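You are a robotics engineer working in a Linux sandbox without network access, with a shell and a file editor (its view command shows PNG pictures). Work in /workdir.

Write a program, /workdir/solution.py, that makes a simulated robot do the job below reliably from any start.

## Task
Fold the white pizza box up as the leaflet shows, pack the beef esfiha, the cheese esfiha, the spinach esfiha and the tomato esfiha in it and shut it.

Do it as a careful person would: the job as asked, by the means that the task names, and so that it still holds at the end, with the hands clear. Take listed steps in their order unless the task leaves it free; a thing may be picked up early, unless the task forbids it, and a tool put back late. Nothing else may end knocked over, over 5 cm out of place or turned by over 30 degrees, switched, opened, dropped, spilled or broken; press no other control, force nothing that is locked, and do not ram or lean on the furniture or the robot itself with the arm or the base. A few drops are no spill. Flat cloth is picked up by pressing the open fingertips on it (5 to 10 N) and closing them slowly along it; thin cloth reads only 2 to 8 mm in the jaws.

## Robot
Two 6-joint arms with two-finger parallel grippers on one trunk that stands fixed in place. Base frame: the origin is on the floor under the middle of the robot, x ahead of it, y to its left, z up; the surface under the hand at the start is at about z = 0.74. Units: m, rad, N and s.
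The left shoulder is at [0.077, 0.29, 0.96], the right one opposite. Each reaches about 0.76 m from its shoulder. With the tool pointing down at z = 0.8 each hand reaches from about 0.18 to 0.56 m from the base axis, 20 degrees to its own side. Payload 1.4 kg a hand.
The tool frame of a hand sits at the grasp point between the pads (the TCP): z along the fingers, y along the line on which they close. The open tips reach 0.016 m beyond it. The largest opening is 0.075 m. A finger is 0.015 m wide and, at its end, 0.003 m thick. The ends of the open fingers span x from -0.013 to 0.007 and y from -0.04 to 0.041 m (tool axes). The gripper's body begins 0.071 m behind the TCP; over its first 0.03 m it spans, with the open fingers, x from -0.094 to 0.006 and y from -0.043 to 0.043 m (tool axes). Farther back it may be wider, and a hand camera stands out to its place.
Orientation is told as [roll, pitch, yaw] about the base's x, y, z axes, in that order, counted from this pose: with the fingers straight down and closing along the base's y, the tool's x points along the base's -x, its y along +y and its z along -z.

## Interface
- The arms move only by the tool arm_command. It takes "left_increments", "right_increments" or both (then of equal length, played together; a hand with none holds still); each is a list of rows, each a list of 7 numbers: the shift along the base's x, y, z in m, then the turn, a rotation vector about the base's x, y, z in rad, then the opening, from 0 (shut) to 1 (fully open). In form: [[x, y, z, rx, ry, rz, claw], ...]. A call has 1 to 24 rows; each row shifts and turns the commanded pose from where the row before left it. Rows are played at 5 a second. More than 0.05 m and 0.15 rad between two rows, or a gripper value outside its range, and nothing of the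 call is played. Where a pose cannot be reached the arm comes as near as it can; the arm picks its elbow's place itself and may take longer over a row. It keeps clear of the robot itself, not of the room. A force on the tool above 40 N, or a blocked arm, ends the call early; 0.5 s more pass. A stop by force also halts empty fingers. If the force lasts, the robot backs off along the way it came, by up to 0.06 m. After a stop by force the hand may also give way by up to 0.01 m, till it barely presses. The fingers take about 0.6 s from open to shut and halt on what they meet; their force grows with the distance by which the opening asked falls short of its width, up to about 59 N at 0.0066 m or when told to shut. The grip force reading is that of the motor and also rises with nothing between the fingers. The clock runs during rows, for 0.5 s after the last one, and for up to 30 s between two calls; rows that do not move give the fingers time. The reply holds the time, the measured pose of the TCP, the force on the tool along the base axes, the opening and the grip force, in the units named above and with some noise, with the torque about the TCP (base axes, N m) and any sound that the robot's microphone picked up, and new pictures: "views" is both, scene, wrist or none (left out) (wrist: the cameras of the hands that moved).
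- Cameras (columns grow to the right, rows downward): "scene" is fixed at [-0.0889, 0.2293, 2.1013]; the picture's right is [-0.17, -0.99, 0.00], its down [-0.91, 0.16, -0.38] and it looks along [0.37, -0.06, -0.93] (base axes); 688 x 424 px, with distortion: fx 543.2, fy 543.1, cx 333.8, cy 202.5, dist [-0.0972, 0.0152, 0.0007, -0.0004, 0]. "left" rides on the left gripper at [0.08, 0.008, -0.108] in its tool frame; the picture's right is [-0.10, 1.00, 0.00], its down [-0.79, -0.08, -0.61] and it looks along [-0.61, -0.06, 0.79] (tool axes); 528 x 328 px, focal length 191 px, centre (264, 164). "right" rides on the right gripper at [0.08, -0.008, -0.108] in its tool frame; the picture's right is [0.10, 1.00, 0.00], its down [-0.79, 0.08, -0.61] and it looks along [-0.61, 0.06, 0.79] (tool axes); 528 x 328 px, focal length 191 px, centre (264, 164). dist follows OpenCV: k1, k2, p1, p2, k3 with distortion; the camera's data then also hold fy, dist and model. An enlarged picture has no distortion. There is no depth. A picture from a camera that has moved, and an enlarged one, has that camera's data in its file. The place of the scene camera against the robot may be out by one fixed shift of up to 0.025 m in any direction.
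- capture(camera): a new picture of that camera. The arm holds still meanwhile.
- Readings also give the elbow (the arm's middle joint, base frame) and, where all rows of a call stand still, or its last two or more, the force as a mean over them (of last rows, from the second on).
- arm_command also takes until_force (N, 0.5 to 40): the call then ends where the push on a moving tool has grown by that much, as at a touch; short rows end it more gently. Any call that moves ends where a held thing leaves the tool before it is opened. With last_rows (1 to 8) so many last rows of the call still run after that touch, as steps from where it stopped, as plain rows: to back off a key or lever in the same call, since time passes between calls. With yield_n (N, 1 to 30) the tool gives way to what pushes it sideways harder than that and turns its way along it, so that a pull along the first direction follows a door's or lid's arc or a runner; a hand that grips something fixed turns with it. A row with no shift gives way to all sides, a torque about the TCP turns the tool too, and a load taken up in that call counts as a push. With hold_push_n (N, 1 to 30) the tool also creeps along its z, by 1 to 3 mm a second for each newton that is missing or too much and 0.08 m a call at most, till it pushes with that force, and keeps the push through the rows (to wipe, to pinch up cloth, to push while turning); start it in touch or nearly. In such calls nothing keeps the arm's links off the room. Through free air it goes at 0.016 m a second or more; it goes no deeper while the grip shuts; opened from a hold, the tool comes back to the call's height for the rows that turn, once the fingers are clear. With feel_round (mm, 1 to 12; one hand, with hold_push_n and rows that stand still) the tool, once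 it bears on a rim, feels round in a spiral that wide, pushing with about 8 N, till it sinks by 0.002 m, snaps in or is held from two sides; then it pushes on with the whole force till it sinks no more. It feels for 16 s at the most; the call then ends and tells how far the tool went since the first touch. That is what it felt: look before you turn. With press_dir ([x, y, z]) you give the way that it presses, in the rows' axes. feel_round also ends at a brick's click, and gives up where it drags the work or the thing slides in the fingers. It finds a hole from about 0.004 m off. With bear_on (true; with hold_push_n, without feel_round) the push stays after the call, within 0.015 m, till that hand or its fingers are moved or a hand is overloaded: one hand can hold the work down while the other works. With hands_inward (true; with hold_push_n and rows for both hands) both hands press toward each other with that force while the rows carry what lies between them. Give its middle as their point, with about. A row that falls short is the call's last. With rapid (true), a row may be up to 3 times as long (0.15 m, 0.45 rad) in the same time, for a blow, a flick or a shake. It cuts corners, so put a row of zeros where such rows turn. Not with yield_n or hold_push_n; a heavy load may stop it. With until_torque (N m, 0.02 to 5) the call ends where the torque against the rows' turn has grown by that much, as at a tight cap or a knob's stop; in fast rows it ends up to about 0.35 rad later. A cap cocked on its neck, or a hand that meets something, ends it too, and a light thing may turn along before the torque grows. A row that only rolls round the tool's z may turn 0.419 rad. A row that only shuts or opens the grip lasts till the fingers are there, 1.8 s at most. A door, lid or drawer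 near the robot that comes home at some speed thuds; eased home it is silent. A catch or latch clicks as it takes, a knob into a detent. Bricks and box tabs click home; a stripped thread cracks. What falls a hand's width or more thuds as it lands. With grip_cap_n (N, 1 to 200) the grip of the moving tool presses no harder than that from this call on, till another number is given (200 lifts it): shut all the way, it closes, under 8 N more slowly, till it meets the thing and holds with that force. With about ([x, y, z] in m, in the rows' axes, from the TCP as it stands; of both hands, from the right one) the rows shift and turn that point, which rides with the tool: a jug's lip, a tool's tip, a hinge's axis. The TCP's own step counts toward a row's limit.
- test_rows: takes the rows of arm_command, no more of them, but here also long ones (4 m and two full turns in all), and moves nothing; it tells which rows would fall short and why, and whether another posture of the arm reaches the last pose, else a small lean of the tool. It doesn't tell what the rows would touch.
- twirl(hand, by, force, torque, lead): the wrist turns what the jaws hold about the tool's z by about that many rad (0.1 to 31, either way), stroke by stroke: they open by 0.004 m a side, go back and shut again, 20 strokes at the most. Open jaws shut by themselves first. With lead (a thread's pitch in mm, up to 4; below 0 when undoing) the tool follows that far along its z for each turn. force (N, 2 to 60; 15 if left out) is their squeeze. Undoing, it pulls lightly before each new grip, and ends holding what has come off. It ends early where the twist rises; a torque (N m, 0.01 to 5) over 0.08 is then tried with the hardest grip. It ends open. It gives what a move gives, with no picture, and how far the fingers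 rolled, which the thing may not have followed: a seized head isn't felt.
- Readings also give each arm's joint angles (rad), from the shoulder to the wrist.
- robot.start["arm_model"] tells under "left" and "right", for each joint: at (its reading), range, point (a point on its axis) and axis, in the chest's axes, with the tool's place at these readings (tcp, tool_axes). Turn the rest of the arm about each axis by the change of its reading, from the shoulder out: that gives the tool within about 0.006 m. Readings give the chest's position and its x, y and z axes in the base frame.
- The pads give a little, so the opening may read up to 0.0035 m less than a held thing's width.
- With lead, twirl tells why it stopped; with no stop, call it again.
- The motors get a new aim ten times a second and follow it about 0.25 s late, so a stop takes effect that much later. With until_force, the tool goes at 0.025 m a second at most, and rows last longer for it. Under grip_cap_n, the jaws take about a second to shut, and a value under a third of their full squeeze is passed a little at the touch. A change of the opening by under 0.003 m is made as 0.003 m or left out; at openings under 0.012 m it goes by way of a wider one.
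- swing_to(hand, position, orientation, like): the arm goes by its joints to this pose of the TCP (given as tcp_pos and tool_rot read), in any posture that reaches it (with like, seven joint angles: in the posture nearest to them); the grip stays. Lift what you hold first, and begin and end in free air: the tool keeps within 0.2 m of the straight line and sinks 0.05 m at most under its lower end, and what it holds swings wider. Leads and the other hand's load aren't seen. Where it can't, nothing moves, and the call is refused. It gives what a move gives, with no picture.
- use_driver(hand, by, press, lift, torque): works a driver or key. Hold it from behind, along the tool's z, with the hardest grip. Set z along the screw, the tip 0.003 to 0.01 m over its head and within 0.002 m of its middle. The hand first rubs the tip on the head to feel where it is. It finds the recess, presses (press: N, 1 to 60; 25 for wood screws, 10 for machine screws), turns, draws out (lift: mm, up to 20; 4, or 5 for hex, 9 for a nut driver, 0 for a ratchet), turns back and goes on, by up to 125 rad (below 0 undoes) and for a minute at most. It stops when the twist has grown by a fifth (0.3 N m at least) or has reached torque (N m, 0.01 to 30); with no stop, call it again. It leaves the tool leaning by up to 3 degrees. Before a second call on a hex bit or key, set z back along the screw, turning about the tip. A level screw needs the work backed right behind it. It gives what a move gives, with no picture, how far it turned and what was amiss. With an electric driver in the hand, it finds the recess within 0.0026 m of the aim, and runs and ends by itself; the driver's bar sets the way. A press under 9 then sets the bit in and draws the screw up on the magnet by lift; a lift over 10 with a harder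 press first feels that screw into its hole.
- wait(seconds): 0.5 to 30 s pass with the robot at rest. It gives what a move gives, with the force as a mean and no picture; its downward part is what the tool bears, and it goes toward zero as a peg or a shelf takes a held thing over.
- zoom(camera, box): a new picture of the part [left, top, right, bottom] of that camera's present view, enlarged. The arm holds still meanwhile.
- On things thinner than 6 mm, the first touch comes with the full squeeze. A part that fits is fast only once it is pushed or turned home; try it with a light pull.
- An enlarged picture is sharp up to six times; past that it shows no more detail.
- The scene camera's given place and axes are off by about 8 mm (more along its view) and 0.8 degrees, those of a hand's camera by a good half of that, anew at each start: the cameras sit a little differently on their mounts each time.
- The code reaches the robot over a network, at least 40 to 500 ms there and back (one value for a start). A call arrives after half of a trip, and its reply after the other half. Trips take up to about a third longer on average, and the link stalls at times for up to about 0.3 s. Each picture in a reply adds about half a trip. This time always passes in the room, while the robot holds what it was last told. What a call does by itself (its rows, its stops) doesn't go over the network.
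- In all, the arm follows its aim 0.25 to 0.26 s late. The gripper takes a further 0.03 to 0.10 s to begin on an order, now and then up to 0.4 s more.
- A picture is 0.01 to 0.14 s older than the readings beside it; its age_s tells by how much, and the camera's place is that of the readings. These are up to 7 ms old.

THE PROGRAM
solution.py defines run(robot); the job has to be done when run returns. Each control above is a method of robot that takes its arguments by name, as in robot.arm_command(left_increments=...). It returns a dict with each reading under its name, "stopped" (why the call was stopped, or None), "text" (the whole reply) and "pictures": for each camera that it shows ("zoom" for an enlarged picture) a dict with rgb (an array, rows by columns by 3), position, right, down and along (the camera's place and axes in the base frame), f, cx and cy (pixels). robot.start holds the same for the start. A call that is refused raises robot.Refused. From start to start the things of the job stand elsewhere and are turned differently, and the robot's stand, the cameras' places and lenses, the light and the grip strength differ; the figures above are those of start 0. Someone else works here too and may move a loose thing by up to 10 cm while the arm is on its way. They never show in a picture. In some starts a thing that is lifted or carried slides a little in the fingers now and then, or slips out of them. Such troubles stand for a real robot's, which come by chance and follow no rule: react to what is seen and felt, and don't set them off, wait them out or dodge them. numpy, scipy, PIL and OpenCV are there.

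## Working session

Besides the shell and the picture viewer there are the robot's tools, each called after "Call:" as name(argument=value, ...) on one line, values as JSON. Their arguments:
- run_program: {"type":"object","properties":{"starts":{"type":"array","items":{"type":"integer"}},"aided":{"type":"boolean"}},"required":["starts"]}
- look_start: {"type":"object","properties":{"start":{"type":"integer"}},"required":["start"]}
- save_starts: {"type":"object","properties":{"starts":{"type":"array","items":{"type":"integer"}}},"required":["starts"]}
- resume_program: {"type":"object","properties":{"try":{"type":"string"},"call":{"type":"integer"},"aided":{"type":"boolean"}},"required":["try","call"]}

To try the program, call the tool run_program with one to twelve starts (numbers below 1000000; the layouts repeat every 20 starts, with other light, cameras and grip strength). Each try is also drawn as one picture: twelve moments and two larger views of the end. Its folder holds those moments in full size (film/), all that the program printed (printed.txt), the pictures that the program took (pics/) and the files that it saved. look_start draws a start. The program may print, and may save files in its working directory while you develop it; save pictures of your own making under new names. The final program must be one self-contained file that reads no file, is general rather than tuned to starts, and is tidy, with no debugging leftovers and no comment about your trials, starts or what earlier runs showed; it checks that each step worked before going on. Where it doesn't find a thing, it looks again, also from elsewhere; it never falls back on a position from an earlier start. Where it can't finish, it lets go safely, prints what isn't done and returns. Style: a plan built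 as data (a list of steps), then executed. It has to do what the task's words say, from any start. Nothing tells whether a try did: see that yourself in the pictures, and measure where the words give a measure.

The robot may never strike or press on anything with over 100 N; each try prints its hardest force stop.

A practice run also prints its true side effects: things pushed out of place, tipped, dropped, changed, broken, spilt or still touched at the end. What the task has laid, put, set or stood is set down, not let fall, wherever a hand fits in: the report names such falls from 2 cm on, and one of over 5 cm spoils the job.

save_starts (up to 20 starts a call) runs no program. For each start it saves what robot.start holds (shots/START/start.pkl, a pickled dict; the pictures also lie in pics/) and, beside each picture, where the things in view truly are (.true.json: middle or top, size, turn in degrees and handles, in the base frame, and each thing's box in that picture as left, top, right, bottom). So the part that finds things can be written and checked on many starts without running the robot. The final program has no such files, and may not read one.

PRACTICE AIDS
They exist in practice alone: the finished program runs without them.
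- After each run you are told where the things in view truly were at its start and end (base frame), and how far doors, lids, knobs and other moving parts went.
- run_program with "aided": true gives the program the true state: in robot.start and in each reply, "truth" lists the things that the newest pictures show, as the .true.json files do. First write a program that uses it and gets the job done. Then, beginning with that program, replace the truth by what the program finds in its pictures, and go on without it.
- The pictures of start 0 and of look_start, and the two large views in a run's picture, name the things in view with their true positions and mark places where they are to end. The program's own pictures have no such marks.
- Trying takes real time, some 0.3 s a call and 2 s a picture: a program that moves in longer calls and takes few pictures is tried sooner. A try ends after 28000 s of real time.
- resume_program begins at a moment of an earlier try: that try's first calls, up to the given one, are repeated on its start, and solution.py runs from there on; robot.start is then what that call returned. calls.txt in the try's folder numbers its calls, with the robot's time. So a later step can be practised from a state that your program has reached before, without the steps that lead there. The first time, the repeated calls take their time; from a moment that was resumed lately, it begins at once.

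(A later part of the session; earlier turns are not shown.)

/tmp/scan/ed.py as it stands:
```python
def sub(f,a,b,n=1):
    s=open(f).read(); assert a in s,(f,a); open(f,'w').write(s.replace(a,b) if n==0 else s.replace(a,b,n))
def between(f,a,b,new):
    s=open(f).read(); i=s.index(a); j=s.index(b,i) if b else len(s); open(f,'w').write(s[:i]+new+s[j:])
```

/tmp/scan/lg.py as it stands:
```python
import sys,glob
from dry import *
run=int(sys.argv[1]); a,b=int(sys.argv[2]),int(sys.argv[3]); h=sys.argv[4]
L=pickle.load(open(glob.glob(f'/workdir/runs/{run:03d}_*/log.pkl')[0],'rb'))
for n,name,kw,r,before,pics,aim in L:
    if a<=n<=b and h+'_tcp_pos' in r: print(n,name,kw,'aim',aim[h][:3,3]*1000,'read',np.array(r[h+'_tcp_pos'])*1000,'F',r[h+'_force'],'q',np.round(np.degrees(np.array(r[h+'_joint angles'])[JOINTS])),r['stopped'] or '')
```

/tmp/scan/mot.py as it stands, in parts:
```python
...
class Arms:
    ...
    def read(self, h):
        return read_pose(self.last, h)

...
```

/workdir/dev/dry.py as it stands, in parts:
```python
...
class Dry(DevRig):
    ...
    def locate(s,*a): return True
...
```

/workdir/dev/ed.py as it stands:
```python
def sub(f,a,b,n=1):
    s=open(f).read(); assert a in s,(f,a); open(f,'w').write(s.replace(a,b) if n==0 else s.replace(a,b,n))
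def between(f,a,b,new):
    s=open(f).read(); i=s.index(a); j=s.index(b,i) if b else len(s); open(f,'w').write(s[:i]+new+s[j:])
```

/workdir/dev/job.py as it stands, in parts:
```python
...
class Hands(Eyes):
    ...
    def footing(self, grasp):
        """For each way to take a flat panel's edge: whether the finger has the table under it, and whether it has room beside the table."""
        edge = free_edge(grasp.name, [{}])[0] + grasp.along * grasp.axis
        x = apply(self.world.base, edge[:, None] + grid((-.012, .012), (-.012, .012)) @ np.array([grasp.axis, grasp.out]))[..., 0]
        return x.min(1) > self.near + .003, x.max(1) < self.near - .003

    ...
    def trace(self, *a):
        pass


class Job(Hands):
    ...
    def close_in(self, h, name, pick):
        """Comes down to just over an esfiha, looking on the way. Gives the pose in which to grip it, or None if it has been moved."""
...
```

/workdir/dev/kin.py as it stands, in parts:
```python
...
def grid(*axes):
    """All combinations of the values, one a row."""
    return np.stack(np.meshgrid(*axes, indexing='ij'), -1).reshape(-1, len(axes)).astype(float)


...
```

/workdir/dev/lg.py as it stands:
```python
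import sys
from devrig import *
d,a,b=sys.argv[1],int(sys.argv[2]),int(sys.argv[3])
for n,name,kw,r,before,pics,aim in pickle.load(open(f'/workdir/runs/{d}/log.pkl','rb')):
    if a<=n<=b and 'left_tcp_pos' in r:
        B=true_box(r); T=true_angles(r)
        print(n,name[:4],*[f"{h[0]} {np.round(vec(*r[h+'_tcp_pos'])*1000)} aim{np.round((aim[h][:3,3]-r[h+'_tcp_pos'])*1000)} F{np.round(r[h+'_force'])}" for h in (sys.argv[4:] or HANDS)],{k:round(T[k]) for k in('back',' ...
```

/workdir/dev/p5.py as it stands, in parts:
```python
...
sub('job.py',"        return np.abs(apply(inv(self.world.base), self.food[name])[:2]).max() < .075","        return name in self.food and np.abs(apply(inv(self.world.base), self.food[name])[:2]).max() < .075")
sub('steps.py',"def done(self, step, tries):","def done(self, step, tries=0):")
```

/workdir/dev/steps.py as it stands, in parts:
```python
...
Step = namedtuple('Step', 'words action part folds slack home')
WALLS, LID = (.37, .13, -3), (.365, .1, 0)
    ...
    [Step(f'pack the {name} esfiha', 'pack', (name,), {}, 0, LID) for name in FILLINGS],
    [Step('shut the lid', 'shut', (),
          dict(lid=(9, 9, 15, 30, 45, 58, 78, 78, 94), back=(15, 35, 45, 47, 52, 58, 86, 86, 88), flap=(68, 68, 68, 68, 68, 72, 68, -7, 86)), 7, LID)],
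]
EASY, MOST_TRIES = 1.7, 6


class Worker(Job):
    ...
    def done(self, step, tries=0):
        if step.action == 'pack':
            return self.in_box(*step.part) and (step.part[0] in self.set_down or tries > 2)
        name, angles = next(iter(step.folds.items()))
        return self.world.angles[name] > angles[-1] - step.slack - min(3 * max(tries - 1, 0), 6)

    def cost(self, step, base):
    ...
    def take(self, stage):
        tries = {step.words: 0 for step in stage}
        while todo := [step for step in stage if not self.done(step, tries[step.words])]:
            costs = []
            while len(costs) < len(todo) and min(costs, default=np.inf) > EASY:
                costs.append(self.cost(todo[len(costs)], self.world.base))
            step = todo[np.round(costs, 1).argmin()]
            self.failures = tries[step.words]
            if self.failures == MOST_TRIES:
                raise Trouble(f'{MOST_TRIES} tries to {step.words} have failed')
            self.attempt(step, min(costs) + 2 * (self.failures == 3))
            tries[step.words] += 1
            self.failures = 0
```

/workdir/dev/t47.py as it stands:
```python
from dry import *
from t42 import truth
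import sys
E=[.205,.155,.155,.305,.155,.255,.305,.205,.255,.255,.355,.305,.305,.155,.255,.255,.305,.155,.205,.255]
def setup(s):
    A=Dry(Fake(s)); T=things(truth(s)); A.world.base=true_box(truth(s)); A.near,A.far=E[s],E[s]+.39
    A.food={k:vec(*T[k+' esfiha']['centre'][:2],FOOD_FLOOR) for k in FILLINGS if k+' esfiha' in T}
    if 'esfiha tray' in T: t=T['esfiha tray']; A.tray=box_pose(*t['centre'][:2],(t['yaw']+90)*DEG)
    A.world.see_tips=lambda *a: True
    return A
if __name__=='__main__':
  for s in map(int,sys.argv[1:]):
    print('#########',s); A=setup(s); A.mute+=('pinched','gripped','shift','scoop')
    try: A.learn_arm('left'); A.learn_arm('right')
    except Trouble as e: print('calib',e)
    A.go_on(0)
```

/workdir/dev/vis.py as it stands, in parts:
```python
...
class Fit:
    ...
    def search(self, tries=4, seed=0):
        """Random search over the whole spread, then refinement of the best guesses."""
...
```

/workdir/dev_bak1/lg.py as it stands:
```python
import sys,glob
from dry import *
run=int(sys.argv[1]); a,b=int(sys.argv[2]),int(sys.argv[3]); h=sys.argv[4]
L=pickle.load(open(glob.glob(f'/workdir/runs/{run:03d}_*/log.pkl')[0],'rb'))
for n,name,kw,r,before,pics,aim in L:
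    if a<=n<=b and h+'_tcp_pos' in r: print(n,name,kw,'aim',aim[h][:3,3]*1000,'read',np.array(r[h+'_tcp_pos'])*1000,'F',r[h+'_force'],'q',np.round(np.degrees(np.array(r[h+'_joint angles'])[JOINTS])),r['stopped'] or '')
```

```bash
cd /workdir/dev; grep -E "^(3[23][0-9]|34[01]) " ../runs/082_start55/trace.txt | grep -E "felt|HEARD" | cut -c1-150; python3 lg.py 082_start55 332 341 left | cut -c1-120; grep -h " felt l" ../runs/082_*/trace.txt | awk '$4 ~ /^\[-1[34]/' | cut -c1-110 | head -30; awk '/== roll/,/== fold in the (far|near) wing/' ../runs/082_start32/trace.txt | grep -E " (in|prise|felt) " | cut -c1-120 | head -16
```

```text
328 felt r [  4.9 192.1   8.2] F [4. 4. 8.] [8.  7.3 5. ]  [ 1.1  0.4 -0.3]
339 felt l [-146.6  233.2    0.2] F [1. 0. 8.] [24.   9.9 -0.6]  [ 1.3 -0.  -0.3]
332 arm_ l [302. 300. 766.] aim[-1. -0. -2.] F[-1. -0.  2.] {'back': 0, 'lid': 0} 
333 arm_ l [301. 302. 760.] aim[-0. -2. -1.] F[-0. -1.  1.] {'back': 0, 'lid': 0} 
334 arm_ l [298. 303. 758.] aim[-0. -1. -0.] F[-0.  0.  0.] {'back': 0, 'lid': 0} 
335 arm_ l [296. 305. 757.] aim[-1. -1. -1.] F[ 1.  1. -1.] {'back': 0, 'lid': 0} 
336 arm_ l [293. 307. 756.] aim[-1. -1. -1.] F[-1. -0. -1.] {'back': 0, 'lid': 0} 
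337 arm_ l [290. 309. 755.] aim[-1. -1. -1.] F[ 3.  1. -3.] {'back': 0, 'lid': 0} 
338 arm_ l [289. 310. 754.] aim[-3. -0. -2.] F[ 1. -1.  2.] {'back': 0, 'lid': 0} 
339 arm_ l [289. 310. 754.] aim[-5.  2. -3.] F[2. 0. 8.] {'back': 0, 'lid': 0} 
340 arm_ l [379. 303. 780.] aim[ 4. -2. -1.] F[ 0.  0. -1.] {'back': 0, 'lid': 0} 
341 arm_ l [383. 301. 783.] aim[ 2. -1. -2.] F[ 3. -0.  0.] {'back': 0, 'lid': 0} 
390 felt l [-141.9  249.     0.9] F [ 0. -1.  7.] [20.   8.1  0.3]  [12.8  2.  -0.3]
394 felt l [-141.9  247.8    0.4] F [ 2.  2. 11.] [20.   9.8 -0.3]  [-6.7 15.1  1.7]
88 felt l [-149.7   -1.3    2.5] F [-0.  1.  9.] [8.  6.9 2.6]  [15.  -6.2 -0.8]
445 felt l [-139.9  247.1    1. ] F [3. 2. 9.] [12.   6.9  0.4]  [14.8 -3.8 -1.2]
399 felt l [-140.6  248.5    0.2] F [ 0. -0.  9.] [16.   6.5 -0.3]  [-4.4  5.3  0.6]
417 felt l [-142.1  249.1    0.8] F [1. 1. 6.] [16.   6.6 -0.2]  [2.2 8.3 1. ]
579 felt l [-138.9  249.6    1.2] F [ 3.  2. 10.] [16.   9.   0.6]  [ 6.4 -3.2 -1.4]
393 felt l [-143.4  249.7    0.8] F [3. 2. 6.] [16.   6.3  0.2]  [-3.9 -1.2 -0.7]
339 felt l [-146.6  233.2    0.2] F [1. 0. 8.] [24.   9.9 -0.6]  [ 1.3 -0.  -0.3]
438 felt l [-141.4  270.4    0.5] F [ 2. -1.  9.] [20.   9.  -0.2]  [-0.9 -2.1 -0.6]
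449 felt l [-141.4  250.4    1. ] F [-0. -0.  8.] [16.   7.2  0.5]  [-10.7  -2.   -0.5]
361 felt l [-146.1  269.     1.3] F [ 1. -0.  5.] [20.   7.7  0.6]  [ 3.5 -2.1 -0.8]
291 felt l [-1.7 43.1  4.2] F [-2. -1.  5.] [12.   6.1  0.3] fearF=88 [ 0.5 -0.6 -0.4]
300 felt r [   5.3 -208.3    1.2] F [2. 3. 9.] [16.   8.9 -0.2]  [ 1.  -0.5 -0.4]
301 in r [   1.  -198.2    1.6] F [ 1. -9. -1.]   [ 1.  -0.5 -0.4]
302 prise r [   2.1 -173.9    2.4] F [-0. -1.  0.] [ 2.1 23.1 -0.6]  [ 1.  -0.5 -0.4]
323 felt l [-6.  43.4  4. ] F [ 2. -1.  7.] [12.   6.6  0.4]  [ 0.5 -1.9 -0.5]
332 felt r [   4.3 -209.9    1.2] F [-3. -2.  9.] [16.   9.  -0.1]  [ 0.5 -1.6 -0.5]
333 in r [  -0.1 -197.7    0.6] F [ -1. -10.   1.]   [ 0.5 -1.6 -0.5]
334 prise r [  -0.1 -197.6    2. ] F [  1. -10.  -2.] [-0.1 -0.6 -1. ] front=1 [ 0.5 -1.6 -0.5]
335 prise r [  -0.1 -197.6    5.7] F [ 3. -7. -2.] [-0.1 -0.6  1.2] front=2 [ 0.5 -1.6 -0.5]
336 prise r [  -0.3 -197.7    5.4] F [ 4. -7. -1.] [-0.3 -0.7  0.4]  [ 0.5 -1.6 -0.5]
337 prise r [  -0.5 -199.4    5.2] F [ -5. -13.   1.] [-0.5 -2.4  0.2]  [ 0.5 -1.6 -0.5]
== fold in the far wing 1.7 @383 828s
```

```bash
cd /workdir/dev; cat > t81.py <<'E'
import glob,re,sys,collections
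import numpy as np
R=collections.defaultdict(list)
for d in sorted(sum((glob.glob(f'/workdir/runs/{r}_*') for r in sys.argv[1:]),[])):
    txt=open(d+'/trace.txt').read()
    for blk in txt.split('\n== ')[1:]:
        head=blk.split(' @')[0]
        if ' in ' not in blk or ' prise ' not in blk: continue
        rows=[[float(x) for x in r.split()] for r in re.findall(r'\d (?:in|prise) \w \[(.*?)\]',blk)]
        if not rows: continue
        slip='slipped' in blk or 'not rise' in blk or 'not between' in blk
        R[re.sub(r' [\d.]+$','',head)[-16:]].append((rows[0][2],len(rows)-1 if slip else 0, rows[4][2]-rows[3][2] if len(rows)>4 else 0))
for k,v in sorted(R.items()):
    print(k,'in z:',' '.join('%.1f%s'%(z,'(S%d)'%s if s else '') for z,s,_ in sorted(v)))
    print('     roll dz:',' '.join('%.1f%s'%(dz,'(S%d)'%s if s else '') for _,s,dz in sorted(v,key=lambda x:x[2]) if dz))
E
python3 t81.py 079 082
```

```text
 in the far wing in z: -1.3(S4) -0.9(S4) -0.8 -0.7 -0.5 -0.5 -0.5(S4) -0.3 -0.3 -0.3 -0.2(S4) -0.1 -0.1(S4) -0.0 0.0 -0.0(S4) 0.1 0.2 0.2(S4) 0.3 0.3 0.4 0.4 0.4(S8) 0.5 0.5 0.5 0.5(S8) 0.7 0.8 0.9 1.0 1.0 1.7(S4)
     roll dz: -1.1 -0.7 -0.7 -0.6 -0.5 -0.3 -0.1 -0.1 0.4 0.4 0.5 0.5(S4) 0.6 0.6 0.7 0.7 0.9 0.9 1.1 1.2 1.4(S8) 1.4(S8) 1.5 1.6 1.9 2.0 2.0 6.5(S4) 8.1(S4) 8.9(S4) 10.0(S4) 10.2(S4) 10.4(S4) 10.7(S4)
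e near side wall in z: -1.2 -0.3 -0.1 -0.0 -0.0 -0.0 0.1 0.3 0.3 0.3 0.3 0.3 0.3 0.4 0.6 0.6 0.7 0.8 0.9 1.1 1.2 1.2 1.8 2.0
     roll dz: -2.5 -1.1 -0.5 -0.4 -0.4 -0.1 0.2 0.3 0.3 0.3 0.3 0.5 0.9 1.3 1.3 1.4 1.7 1.8 2.0 2.5 2.6 2.7 2.8 3.0
he far side wall in z: 0.1 0.4 0.7 0.7 1.0 1.0 1.0 1.1 1.2 1.3 1.3 1.4 1.4 1.5 1.5 1.7 1.8 2.0 2.2 2.2 2.7 3.1 3.1 3.3
     roll dz: 0.6 0.7 0.8 1.1 1.1 1.2 1.2 1.2 1.2 1.3 1.4 1.5 1.7 1.9 2.0 2.1 2.3 2.4 2.4 2.4 2.5 2.8 3.1 3.2
in the near wing in z: -1.2(S2) -0.5 -0.3 -0.3 -0.1(S4) 0.0 0.2 0.3 0.3 0.6 0.7 1.0 1.0 1.1 1.1 1.2 1.3 1.3 1.4 1.5 1.6 1.6 1.7(S4) 2.1 2.7 11.5(S1)
     roll dz: 0.1 0.2 0.3 0.6 0.7 0.8 1.0 1.1(S4) 1.1 1.1 1.2 1.4 1.4 1.6 1.6 1.7 1.9 1.9 2.0 2.0 2.3 2.7(S4) 3.4
ll over the ears in z: -0.5 -0.5 -0.5 -0.4 -0.4(S4) -0.3 -0.3 -0.3 -0.2 -0.1 -0.1(S4) 0.2 0.3 0.3 0.3 0.3 0.4 0.6 0.6 0.6 0.7 0.7 0.8 0.9 1.1 1.2 1.2 1.2 1.4 1.6(S1)
     roll dz: -2.4 -1.1 -0.9 -0.8 -0.7 -0.2 0.2 0.4 0.6 0.6 0.8 1.0 1.1 1.2 1.3 1.3 1.4 1.5 1.6(S4) 1.7 1.8 1.8(S4) 1.9 2.0 2.4 2.6 2.7 2.9 3.2
wall and the lid in z: 0.1 0.1 0.2 0.5 0.7 0.8 0.8 0.8 0.8 0.9 0.9 1.0 1.1 1.1 1.1 1.2 1.2 1.3 1.3 1.3 1.4 1.6 1.6 1.6
     roll dz: -0.8 -0.6 -0.5 -0.5 -0.2 -0.1 0.1 0.4 0.5 0.5 0.5 0.6 0.6 0.9 0.9 0.9 0.9 1.3 1.7 1.7 2.0 2.1 2.4 3.1
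```

```bash
cd /workdir/dev; python3 - <<'E'
from ed import *
sub('job.py',"grid((-.012, .012), (-.012, .012)) @ np.array([grasp.axis, grasp.out])","grid((-.012, .012), (-.012, .022)) @ np.array([grasp.axis, grasp.out])")
f='steps.py'
between(f,"    [Step('shut the lid'","EASY, MOST","""    [Step('shut the lid', 'shut', (),
          dict(lid=(9, 9, 15, 30, 45, 58, 78, 78, 86, 86, 94), back=(15, 35, 45, 47, 52, 58, 86, 86, 87, 87, 88), flap=(68, 68, 68, 68, 68, 72, 68, -7, 88, 88, 86),
               wingN=(90,) * 8 + (-7, 90, 90), wingF=(90,) * 8 + (90, -7, 90)), 7, LID)],
]
""")
sub(f,"EASY, MOST_TRIES = 1.7, 6","EASY, MOST_TRIES = 1.7, 8")
sub(f,"min(costs) + 2 * (self.failures == 3)","min(costs) + 2 * (self.failures in (3, 6))")
sub(f,"""        name, angles = next(iter(step.folds.items()))
        return self.world.angles[name] > angles[-1] - step.slack - min(3 * max(tries - 1, 0), 6)
""","""        short = [angles[-1] - self.world.angles[name] for name, angles in step.folds.items()]
        return short[0] < step.slack + min(3 * max(tries - 1, 0), 6) and max(short) < 40
""")
E
cat dry.py | cut -c1-200
```

```text
from devrig import *
class Fake:
    def __init__(s,n): s.start=pickle.load(open(f'/workdir/shots/{n}/start.pkl','rb'))
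class Dry(DevRig):
    def keep_to(self,*a): pass
    def latch(self,*a): pass
    loud=True; packing=False
    def carry(s,*a):
        s.packing=True; DevRig.carry(s,*a); s.packing=False
    """No robot: the arms do just what they are told."""
    def call(s,name,**kw):
        s.n+=1
        for h in HANDS: s.world.q[h]=s.world.chain[h].solve(s.aim[h])[0]; s.world.read[h]=s.aim[h].copy()
        s.reply={}; s.last={**s.last,'right_opening':.054 if s.packing else .0022,'left_opening':.0022}; return {'stopped':None,'text':'','pictures':{'zoom':None}}
    def feel(s,*a): pass
    def prise(s,*a): pass
    def see(s,*a): pass
    def picture(s,h): pass
    def locate(s,*a): return True
    def food_in(s,v): return s.food
    def mark(s,name): s.p('==',name,'%.0fs'%(time.time()-s.t0))
    def save(s): pass
```

```bash
cd /workdir/dev; python3 - <<'E'
from ed import *
sub('dry.py',"    def locate(s,*a): return True","    def locate(s,*a): return namedtuple('F','lead')(99)\n    def close_in(s,h,name,pick): return pick")
E
cat > dryall.sh <<'E'
#!/bin/bash
cd /workdir/dev; export OMP_NUM_THREADS=1 OPENBLAS_NUM_THREADS=1
echo "$@" | tr ' ' '\n' | xargs -P2 -I{} sh -c 'timeout 400 python3 t47.py {} > /tmp/dry{}.txt 2>&1'
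for s in "$@"; do echo -n "$s: "; python3 - $s <<'P'
import sys,re
t=open(f'/tmp/dry{sys.argv[1]}.txt').read(); out=[]
for b in t.split('== ')[1:]:
    L=b.split('\n'); name=re.sub(r'fold in the |raise the |pack the | esfiha| wall| over the ears| and the lid| the','',' '.join(L[0].split()[:-1]))
    plans=[l for l in L if ' plan ' in l]; slid=len(plans)>1 and 'pack' not in L[0]
    c=re.search(r"plan \((?:'\w+', \[([^\]]*)\]|([\d.]+))",plans[-1]) if plans else None
    c=min(float(x) for x in (c[1] or c[2]).split(',')) if c else None
    if slid or (c or 0)>1.7 or 'While' in b: out.append(name+(' >' if slid else ' ')+('%.1f'%c if c is not None else '')+(' !'+re.search(r'While.*: (.*)',b)[1] if 'While' in b else ''))
print('; '.join(out),'END' if '== end' in t else t[-200:])
P
done
E
chmod +x dryall.sh; timeout 575 ./dryall.sh 3 6 10 11 12 16 5 8 9 14 | cut -c1-260
```

```text
3: far side 22.6 >0.4; near wing 5.3 5.3 END
6: far side 30.0 >0.4; near wing 5.4 5.4 END
10: near side 9.2 9.2; far side 21.6 >0.5; far front ear 1.9 >1.0; near wing 17.3 >1.4; far wing 13.1 >0.7 END
11: far side 30.0 >0.4; near wing 5.4 5.3 END
12: near side 2.5 >1.4; far wing 1.9 >0.6; near wing 5.9 >5.0 END
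16: far front ear 30.0 >0.9; far wing 2.9 >0.5; near wing 5.9 >5.0 END
5: far side 30.0 >0.3; far wing 4.6 >0.6; near wing 5.9 >1.0 END
8: far side 12.9 >0.4; near wing 30.0 >1.5 END
9: near side 30.0 >1.6; near wing 2.1 >1.5 END
14: near wing 5.4 >1.5 END
```

```bash
cd /workdir/dev; awk '/near wing/,/raise the back/' /tmp/dry12.txt | cut -c1-130 | head; awk '/near wing/,/raise the back/' /tmp/dry6.txt | cut -c1-130 | head; grep -A4 "near side" /tmp/dry10.txt | cut -c1-130; for s in 56 32 43 30; do awk '/== fold in the near wing/,/== raise the back/' ../runs/082_start$s/trace.txt | grep -E "==|plan|place|scoop| box" | cut -c1-110 | head -22 | tr '\n' '|'; echo; echo; done; grep -A1 "near side" ../runs/082_start30/trace.txt | cut -c1-140
```

```text
== fold in the near wing 5.9 65s
167 plan (0.0, 'right', 'sideN', array([0., 0., 0.])) 
177 box [370.  50.  -7.]  
177 plan ('left', [4.98], array([10.,  0., 27., 15.]), array([-12.8, 220.2])) 
191 box [370.  50.  -7.]  wingN=89(+0)
== raise the back wall and the lid 0.9 78s
== fold in the near wing 5.4 33s
152 plan ('left', [5.36], array([10.,  0., 27., 15.]), array([ -0.8, 220.7])) 
168 box [370. 125.  -0.]  wingN=89(+0)
== raise the back wall and the lid 0.9 41s
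== raise the near side wall 9.2 5s
22 plan ('right', [11.57, 9.2], array([-50.,   1.,  10., -15.]), array([-5.4, -2.6])) 
34 box [510. 199.  18.]  sideN=89(+0) fearN=-16(+0) bearN=-16(+0)
== raise the far side wall 21.6 7s
34 plan (0.0, 'left', 'sideN', array([1., 0., 0.])) 
== fold in the near wing 6.1 @363 787s|363 place (array([360.,  95.,   0.]), 6.3) |363 place (array([390., 110.,   0.]), 5.3) |363 place (array([360., 155.,   0.]), 5.9) |363 place (array([370.,  50.,  -7.]), 5.0) |363 place (array([370.,  95.,  14.]), 30) |363 place (array([360., 110., -14.]), 30) |363 place (array([360.,  35.,   7.]), 19.5) |363 place (array([390.,  50.,   7.]), 6.8) |363 place (array([390., 155.,  -7.]), 30) |363 place (array([370., 155.,  14.]), 30) |363 place (array([400.,  65.,  -7.]), 30) |363 place (array([350.,  50.,  -7.]), 5.2) |363 place (array([350., 155.,  -7.]), 5.7) |363 place (array([400., 140.,   7.]), 6.5) |363 plan (0.0, 'left', 'sideN', array([1., 0., 0.])) |375 box [371.  51.  -6.] [-1.  -0.2 -0.8] top=81(-11)|375 plan ('left', [5.03], array([10.,  0., 27., 15.]), array([-12.9, 220.1])) |387 scoop l [-73.4 245.8  38.9] F [-9. -0. -2.] [ 8. -0.  5.] wingN=60 [-2.9 -1.1 -0.4]|399 box [370.  53.  -7.] [-0.6 -0.1 -0.7] top=81(-12) wingN=91(+4)|== raise the back wall and the lid 0.7 @399 891s|

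== fold in the near wing 6.3 @421 896s|421 place (array([360.,  95.,   0.]), 6.4) |421 place (array([390., 110.,   0.]), 5.3) |421 place (array([360., 155.,   0.]), 6.6) |421 place (array([370.,  50.,  -7.]), 5.0) |421 place (array([370.,  95.,  14.]), 30) |421 place (array([360., 110., -14.]), 30) |421 place (array([360.,  35.,   7.]), 18.5) |421 place (array([390.,  50.,   7.]), 6.4) |421 place (array([390., 155.,  -7.]), 30) |421 place (array([370., 155.,  14.]), 30) |421 place (array([400.,  65.,  -7.]), 30) |421 place (array([350.,  50.,  -7.]), 5.2) |421 place (array([350., 155.,  -7.]), 5.6) |421 place (array([400., 140.,   7.]), 6.4) |421 plan (0.0, 'left', 'sideN', array([1., 0., 0.])) |433 box [370.  53.  -7.] [-1.   0.7 -0.4] |433 plan ('left', [5.05], array([30.,  0., 27., 15.]), array([ -4.3, 238.9])) |446 scoop l [-82.8 263.   34.5] F [-11.  -1.  -3.] [-1. -3.  1.] wingN=47 [ 0.3 -0.8 -0.6]|457 box [368.  56.  -7.] [ 0.5 -0.9 -0.5] wingN=90(+0)|== raise the back wall and the lid 0.7 @457 982s|

== fold in the near wing 5.2 @388 809s|388 place (array([360.,  95.,   0.]), 5.8) |388 place (array([390., 110.,   0.]), 5.2) |388 place (array([360., 155.,   0.]), 6.6) |388 place (array([370.,  50.,  -7.]), 5.0) |388 place (array([370.,  95.,  14.]), 30) |388 place (array([360., 110., -14.]), 30) |388 place (array([370.,  35.,   7.]), 7.6) |388 place (array([390., 155.,  -7.]), 30) |388 place (array([400.,  50.,   0.]), 5.1) |388 place (array([370., 155.,  14.]), 30) |388 place (array([390.,  95., -14.]), 1.3) |388 place (array([350.,  35.,  -7.]), 5.3) |388 place (array([350., 155.,  -7.]), 5.5) |388 place (array([400., 140.,   7.]), 6.4) |388 plan (0.0, 'left', 'sideN', array([1., 0., 0.])) |400 box [390.  95. -14.] [2.2 8.8 1.4] top=79(-11) inner=100(-9)|400 plan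 ('left', [1.29], array([10.,  0.,  5., 15.]), array([ -0.8, 220. ])) |439 box [392.  95. -14.] [2.  8.  1.1] top=79(-11) inner=100(-9) wingN=91(+3)|== raise the back wall and the lid 1.3 @439 910s|

== fold in the near wing 5.0 @415 841s|415 place (array([420.,  95.,   0.]), 5.1) |415 place (array([420., 155.,   0.]), 6.9) |415 place (array([420.,  50.,  -7.]), 4.3) |415 place (array([420., 110., -14.]), 30) |415 place (array([430.,  65.,   7.]), 5.2) |415 place (array([420., 170., -14.]), 30) |415 place (array([430., 140.,   7.]), 7.2) |415 place (array([420., 200.,   0.]), 30) |415 place (array([420.,  65., -21.]), 1.5) |415 place (array([420.,  50.,   0.]), 4.9) |415 place (array([420., 125.,  -7.]), 5.3) |415 place (array([440.,  95.,  14.]), 6.9) |415 place (array([420., 140., -21.]), 6.9) |415 place (array([450.,  95.,  -7.]), 30) |415 plan (0.0, 'left', 'sideN', array([1., 0., 0.])) |428 box [423.  68. -20.] [15.3 -2.3 -0.4] |428 plan ('left', [1.75], array([10.,  0.,  5., 15.]), array([-15.9, 219.8])) |467 box [425.  68. -20.] [14.9 -3.3 -0.7] wingN=93(-1)|== raise the back wall and the lid 30.0 @467 945s|

== raise the near side wall 2.0 @74 104s
74 plan ('left', [1.95, 10.97], array([ 0.,  1., 10., 15.]), array([ -4.6, -61.4])) 
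```

```bash
cd /workdir/dev && wc -l kin.py model.py vis.py world.py space.py find.py rig.py eyes.py job.py steps.py main.py devlib.py devrig.py; cat b.sh; cat dryall.sh; cat main.py
```

```text
   136 kin.py
    54 model.py
   284 vis.py
   168 world.py
   109 space.py
    81 find.py
   181 rig.py
   148 eyes.py
   588 job.py
   120 steps.py
    13 main.py
    33 devlib.py
    86 devrig.py
  2001 total
#!/bin/bash
cd /workdir/dev
cat kin.py model.py vis.py world.py space.py find.py rig.py eyes.py job.py steps.py devlib.py devrig.py "$@" | grep -vE '^from (devrig|kin|vis|model|job|devlib|world|rig|food|seq|space|find|eyes|steps) import' > ../solution.py
python3 -m py_compile ../solution.py
#!/bin/bash
cd /workdir/dev; export OMP_NUM_THREADS=1 OPENBLAS_NUM_THREADS=1
echo "$@" | tr ' ' '\n' | xargs -P2 -I{} sh -c 'timeout 400 python3 t47.py {} > /tmp/dry{}.txt 2>&1'
for s in "$@"; do echo -n "$s: "; python3 - $s <<'P'
import sys,re
t=open(f'/tmp/dry{sys.argv[1]}.txt').read(); out=[]
for b in t.split('== ')[1:]:
    L=b.split('\n'); name=re.sub(r'fold in the |raise the |pack the | esfiha| wall| over the ears| and the lid| the','',' '.join(L[0].split()[:-1]))
    plans=[l for l in L if ' plan ' in l]; slid=len(plans)>1 and 'pack' not in L[0]
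    c=re.search(r"plan \((?:'\w+', \[([^\]]*)\]|([\d.]+))",plans[-1]) if plans else None
    c=min(float(x) for x in (c[1] or c[2]).split(',')) if c else None
    if slid or (c or 0)>1.7 or 'While' in b: out.append(name+(' >' if slid else ' ')+('%.1f'%c if c is not None else '')+(' !'+re.search(r'While.*: (.*)',b)[1] if 'While' in b else ''))
print('; '.join(out),'END' if '== end' in t else t[-200:])
P
done


def run(robot):
    worker, stages = Worker(robot), list(PLAN)
    try:
        worker.prepare()
        while stages:
            worker.take(stages[0])
            stages.pop(0)
        print('The box is folded, packed and shut.')
    except Trouble as trouble:
        worker.back_off()
        print(f'Stopped: {trouble}. Not done:', '; '.join(step.words for stage in stages for step in stage if not worker.done(step)))
```

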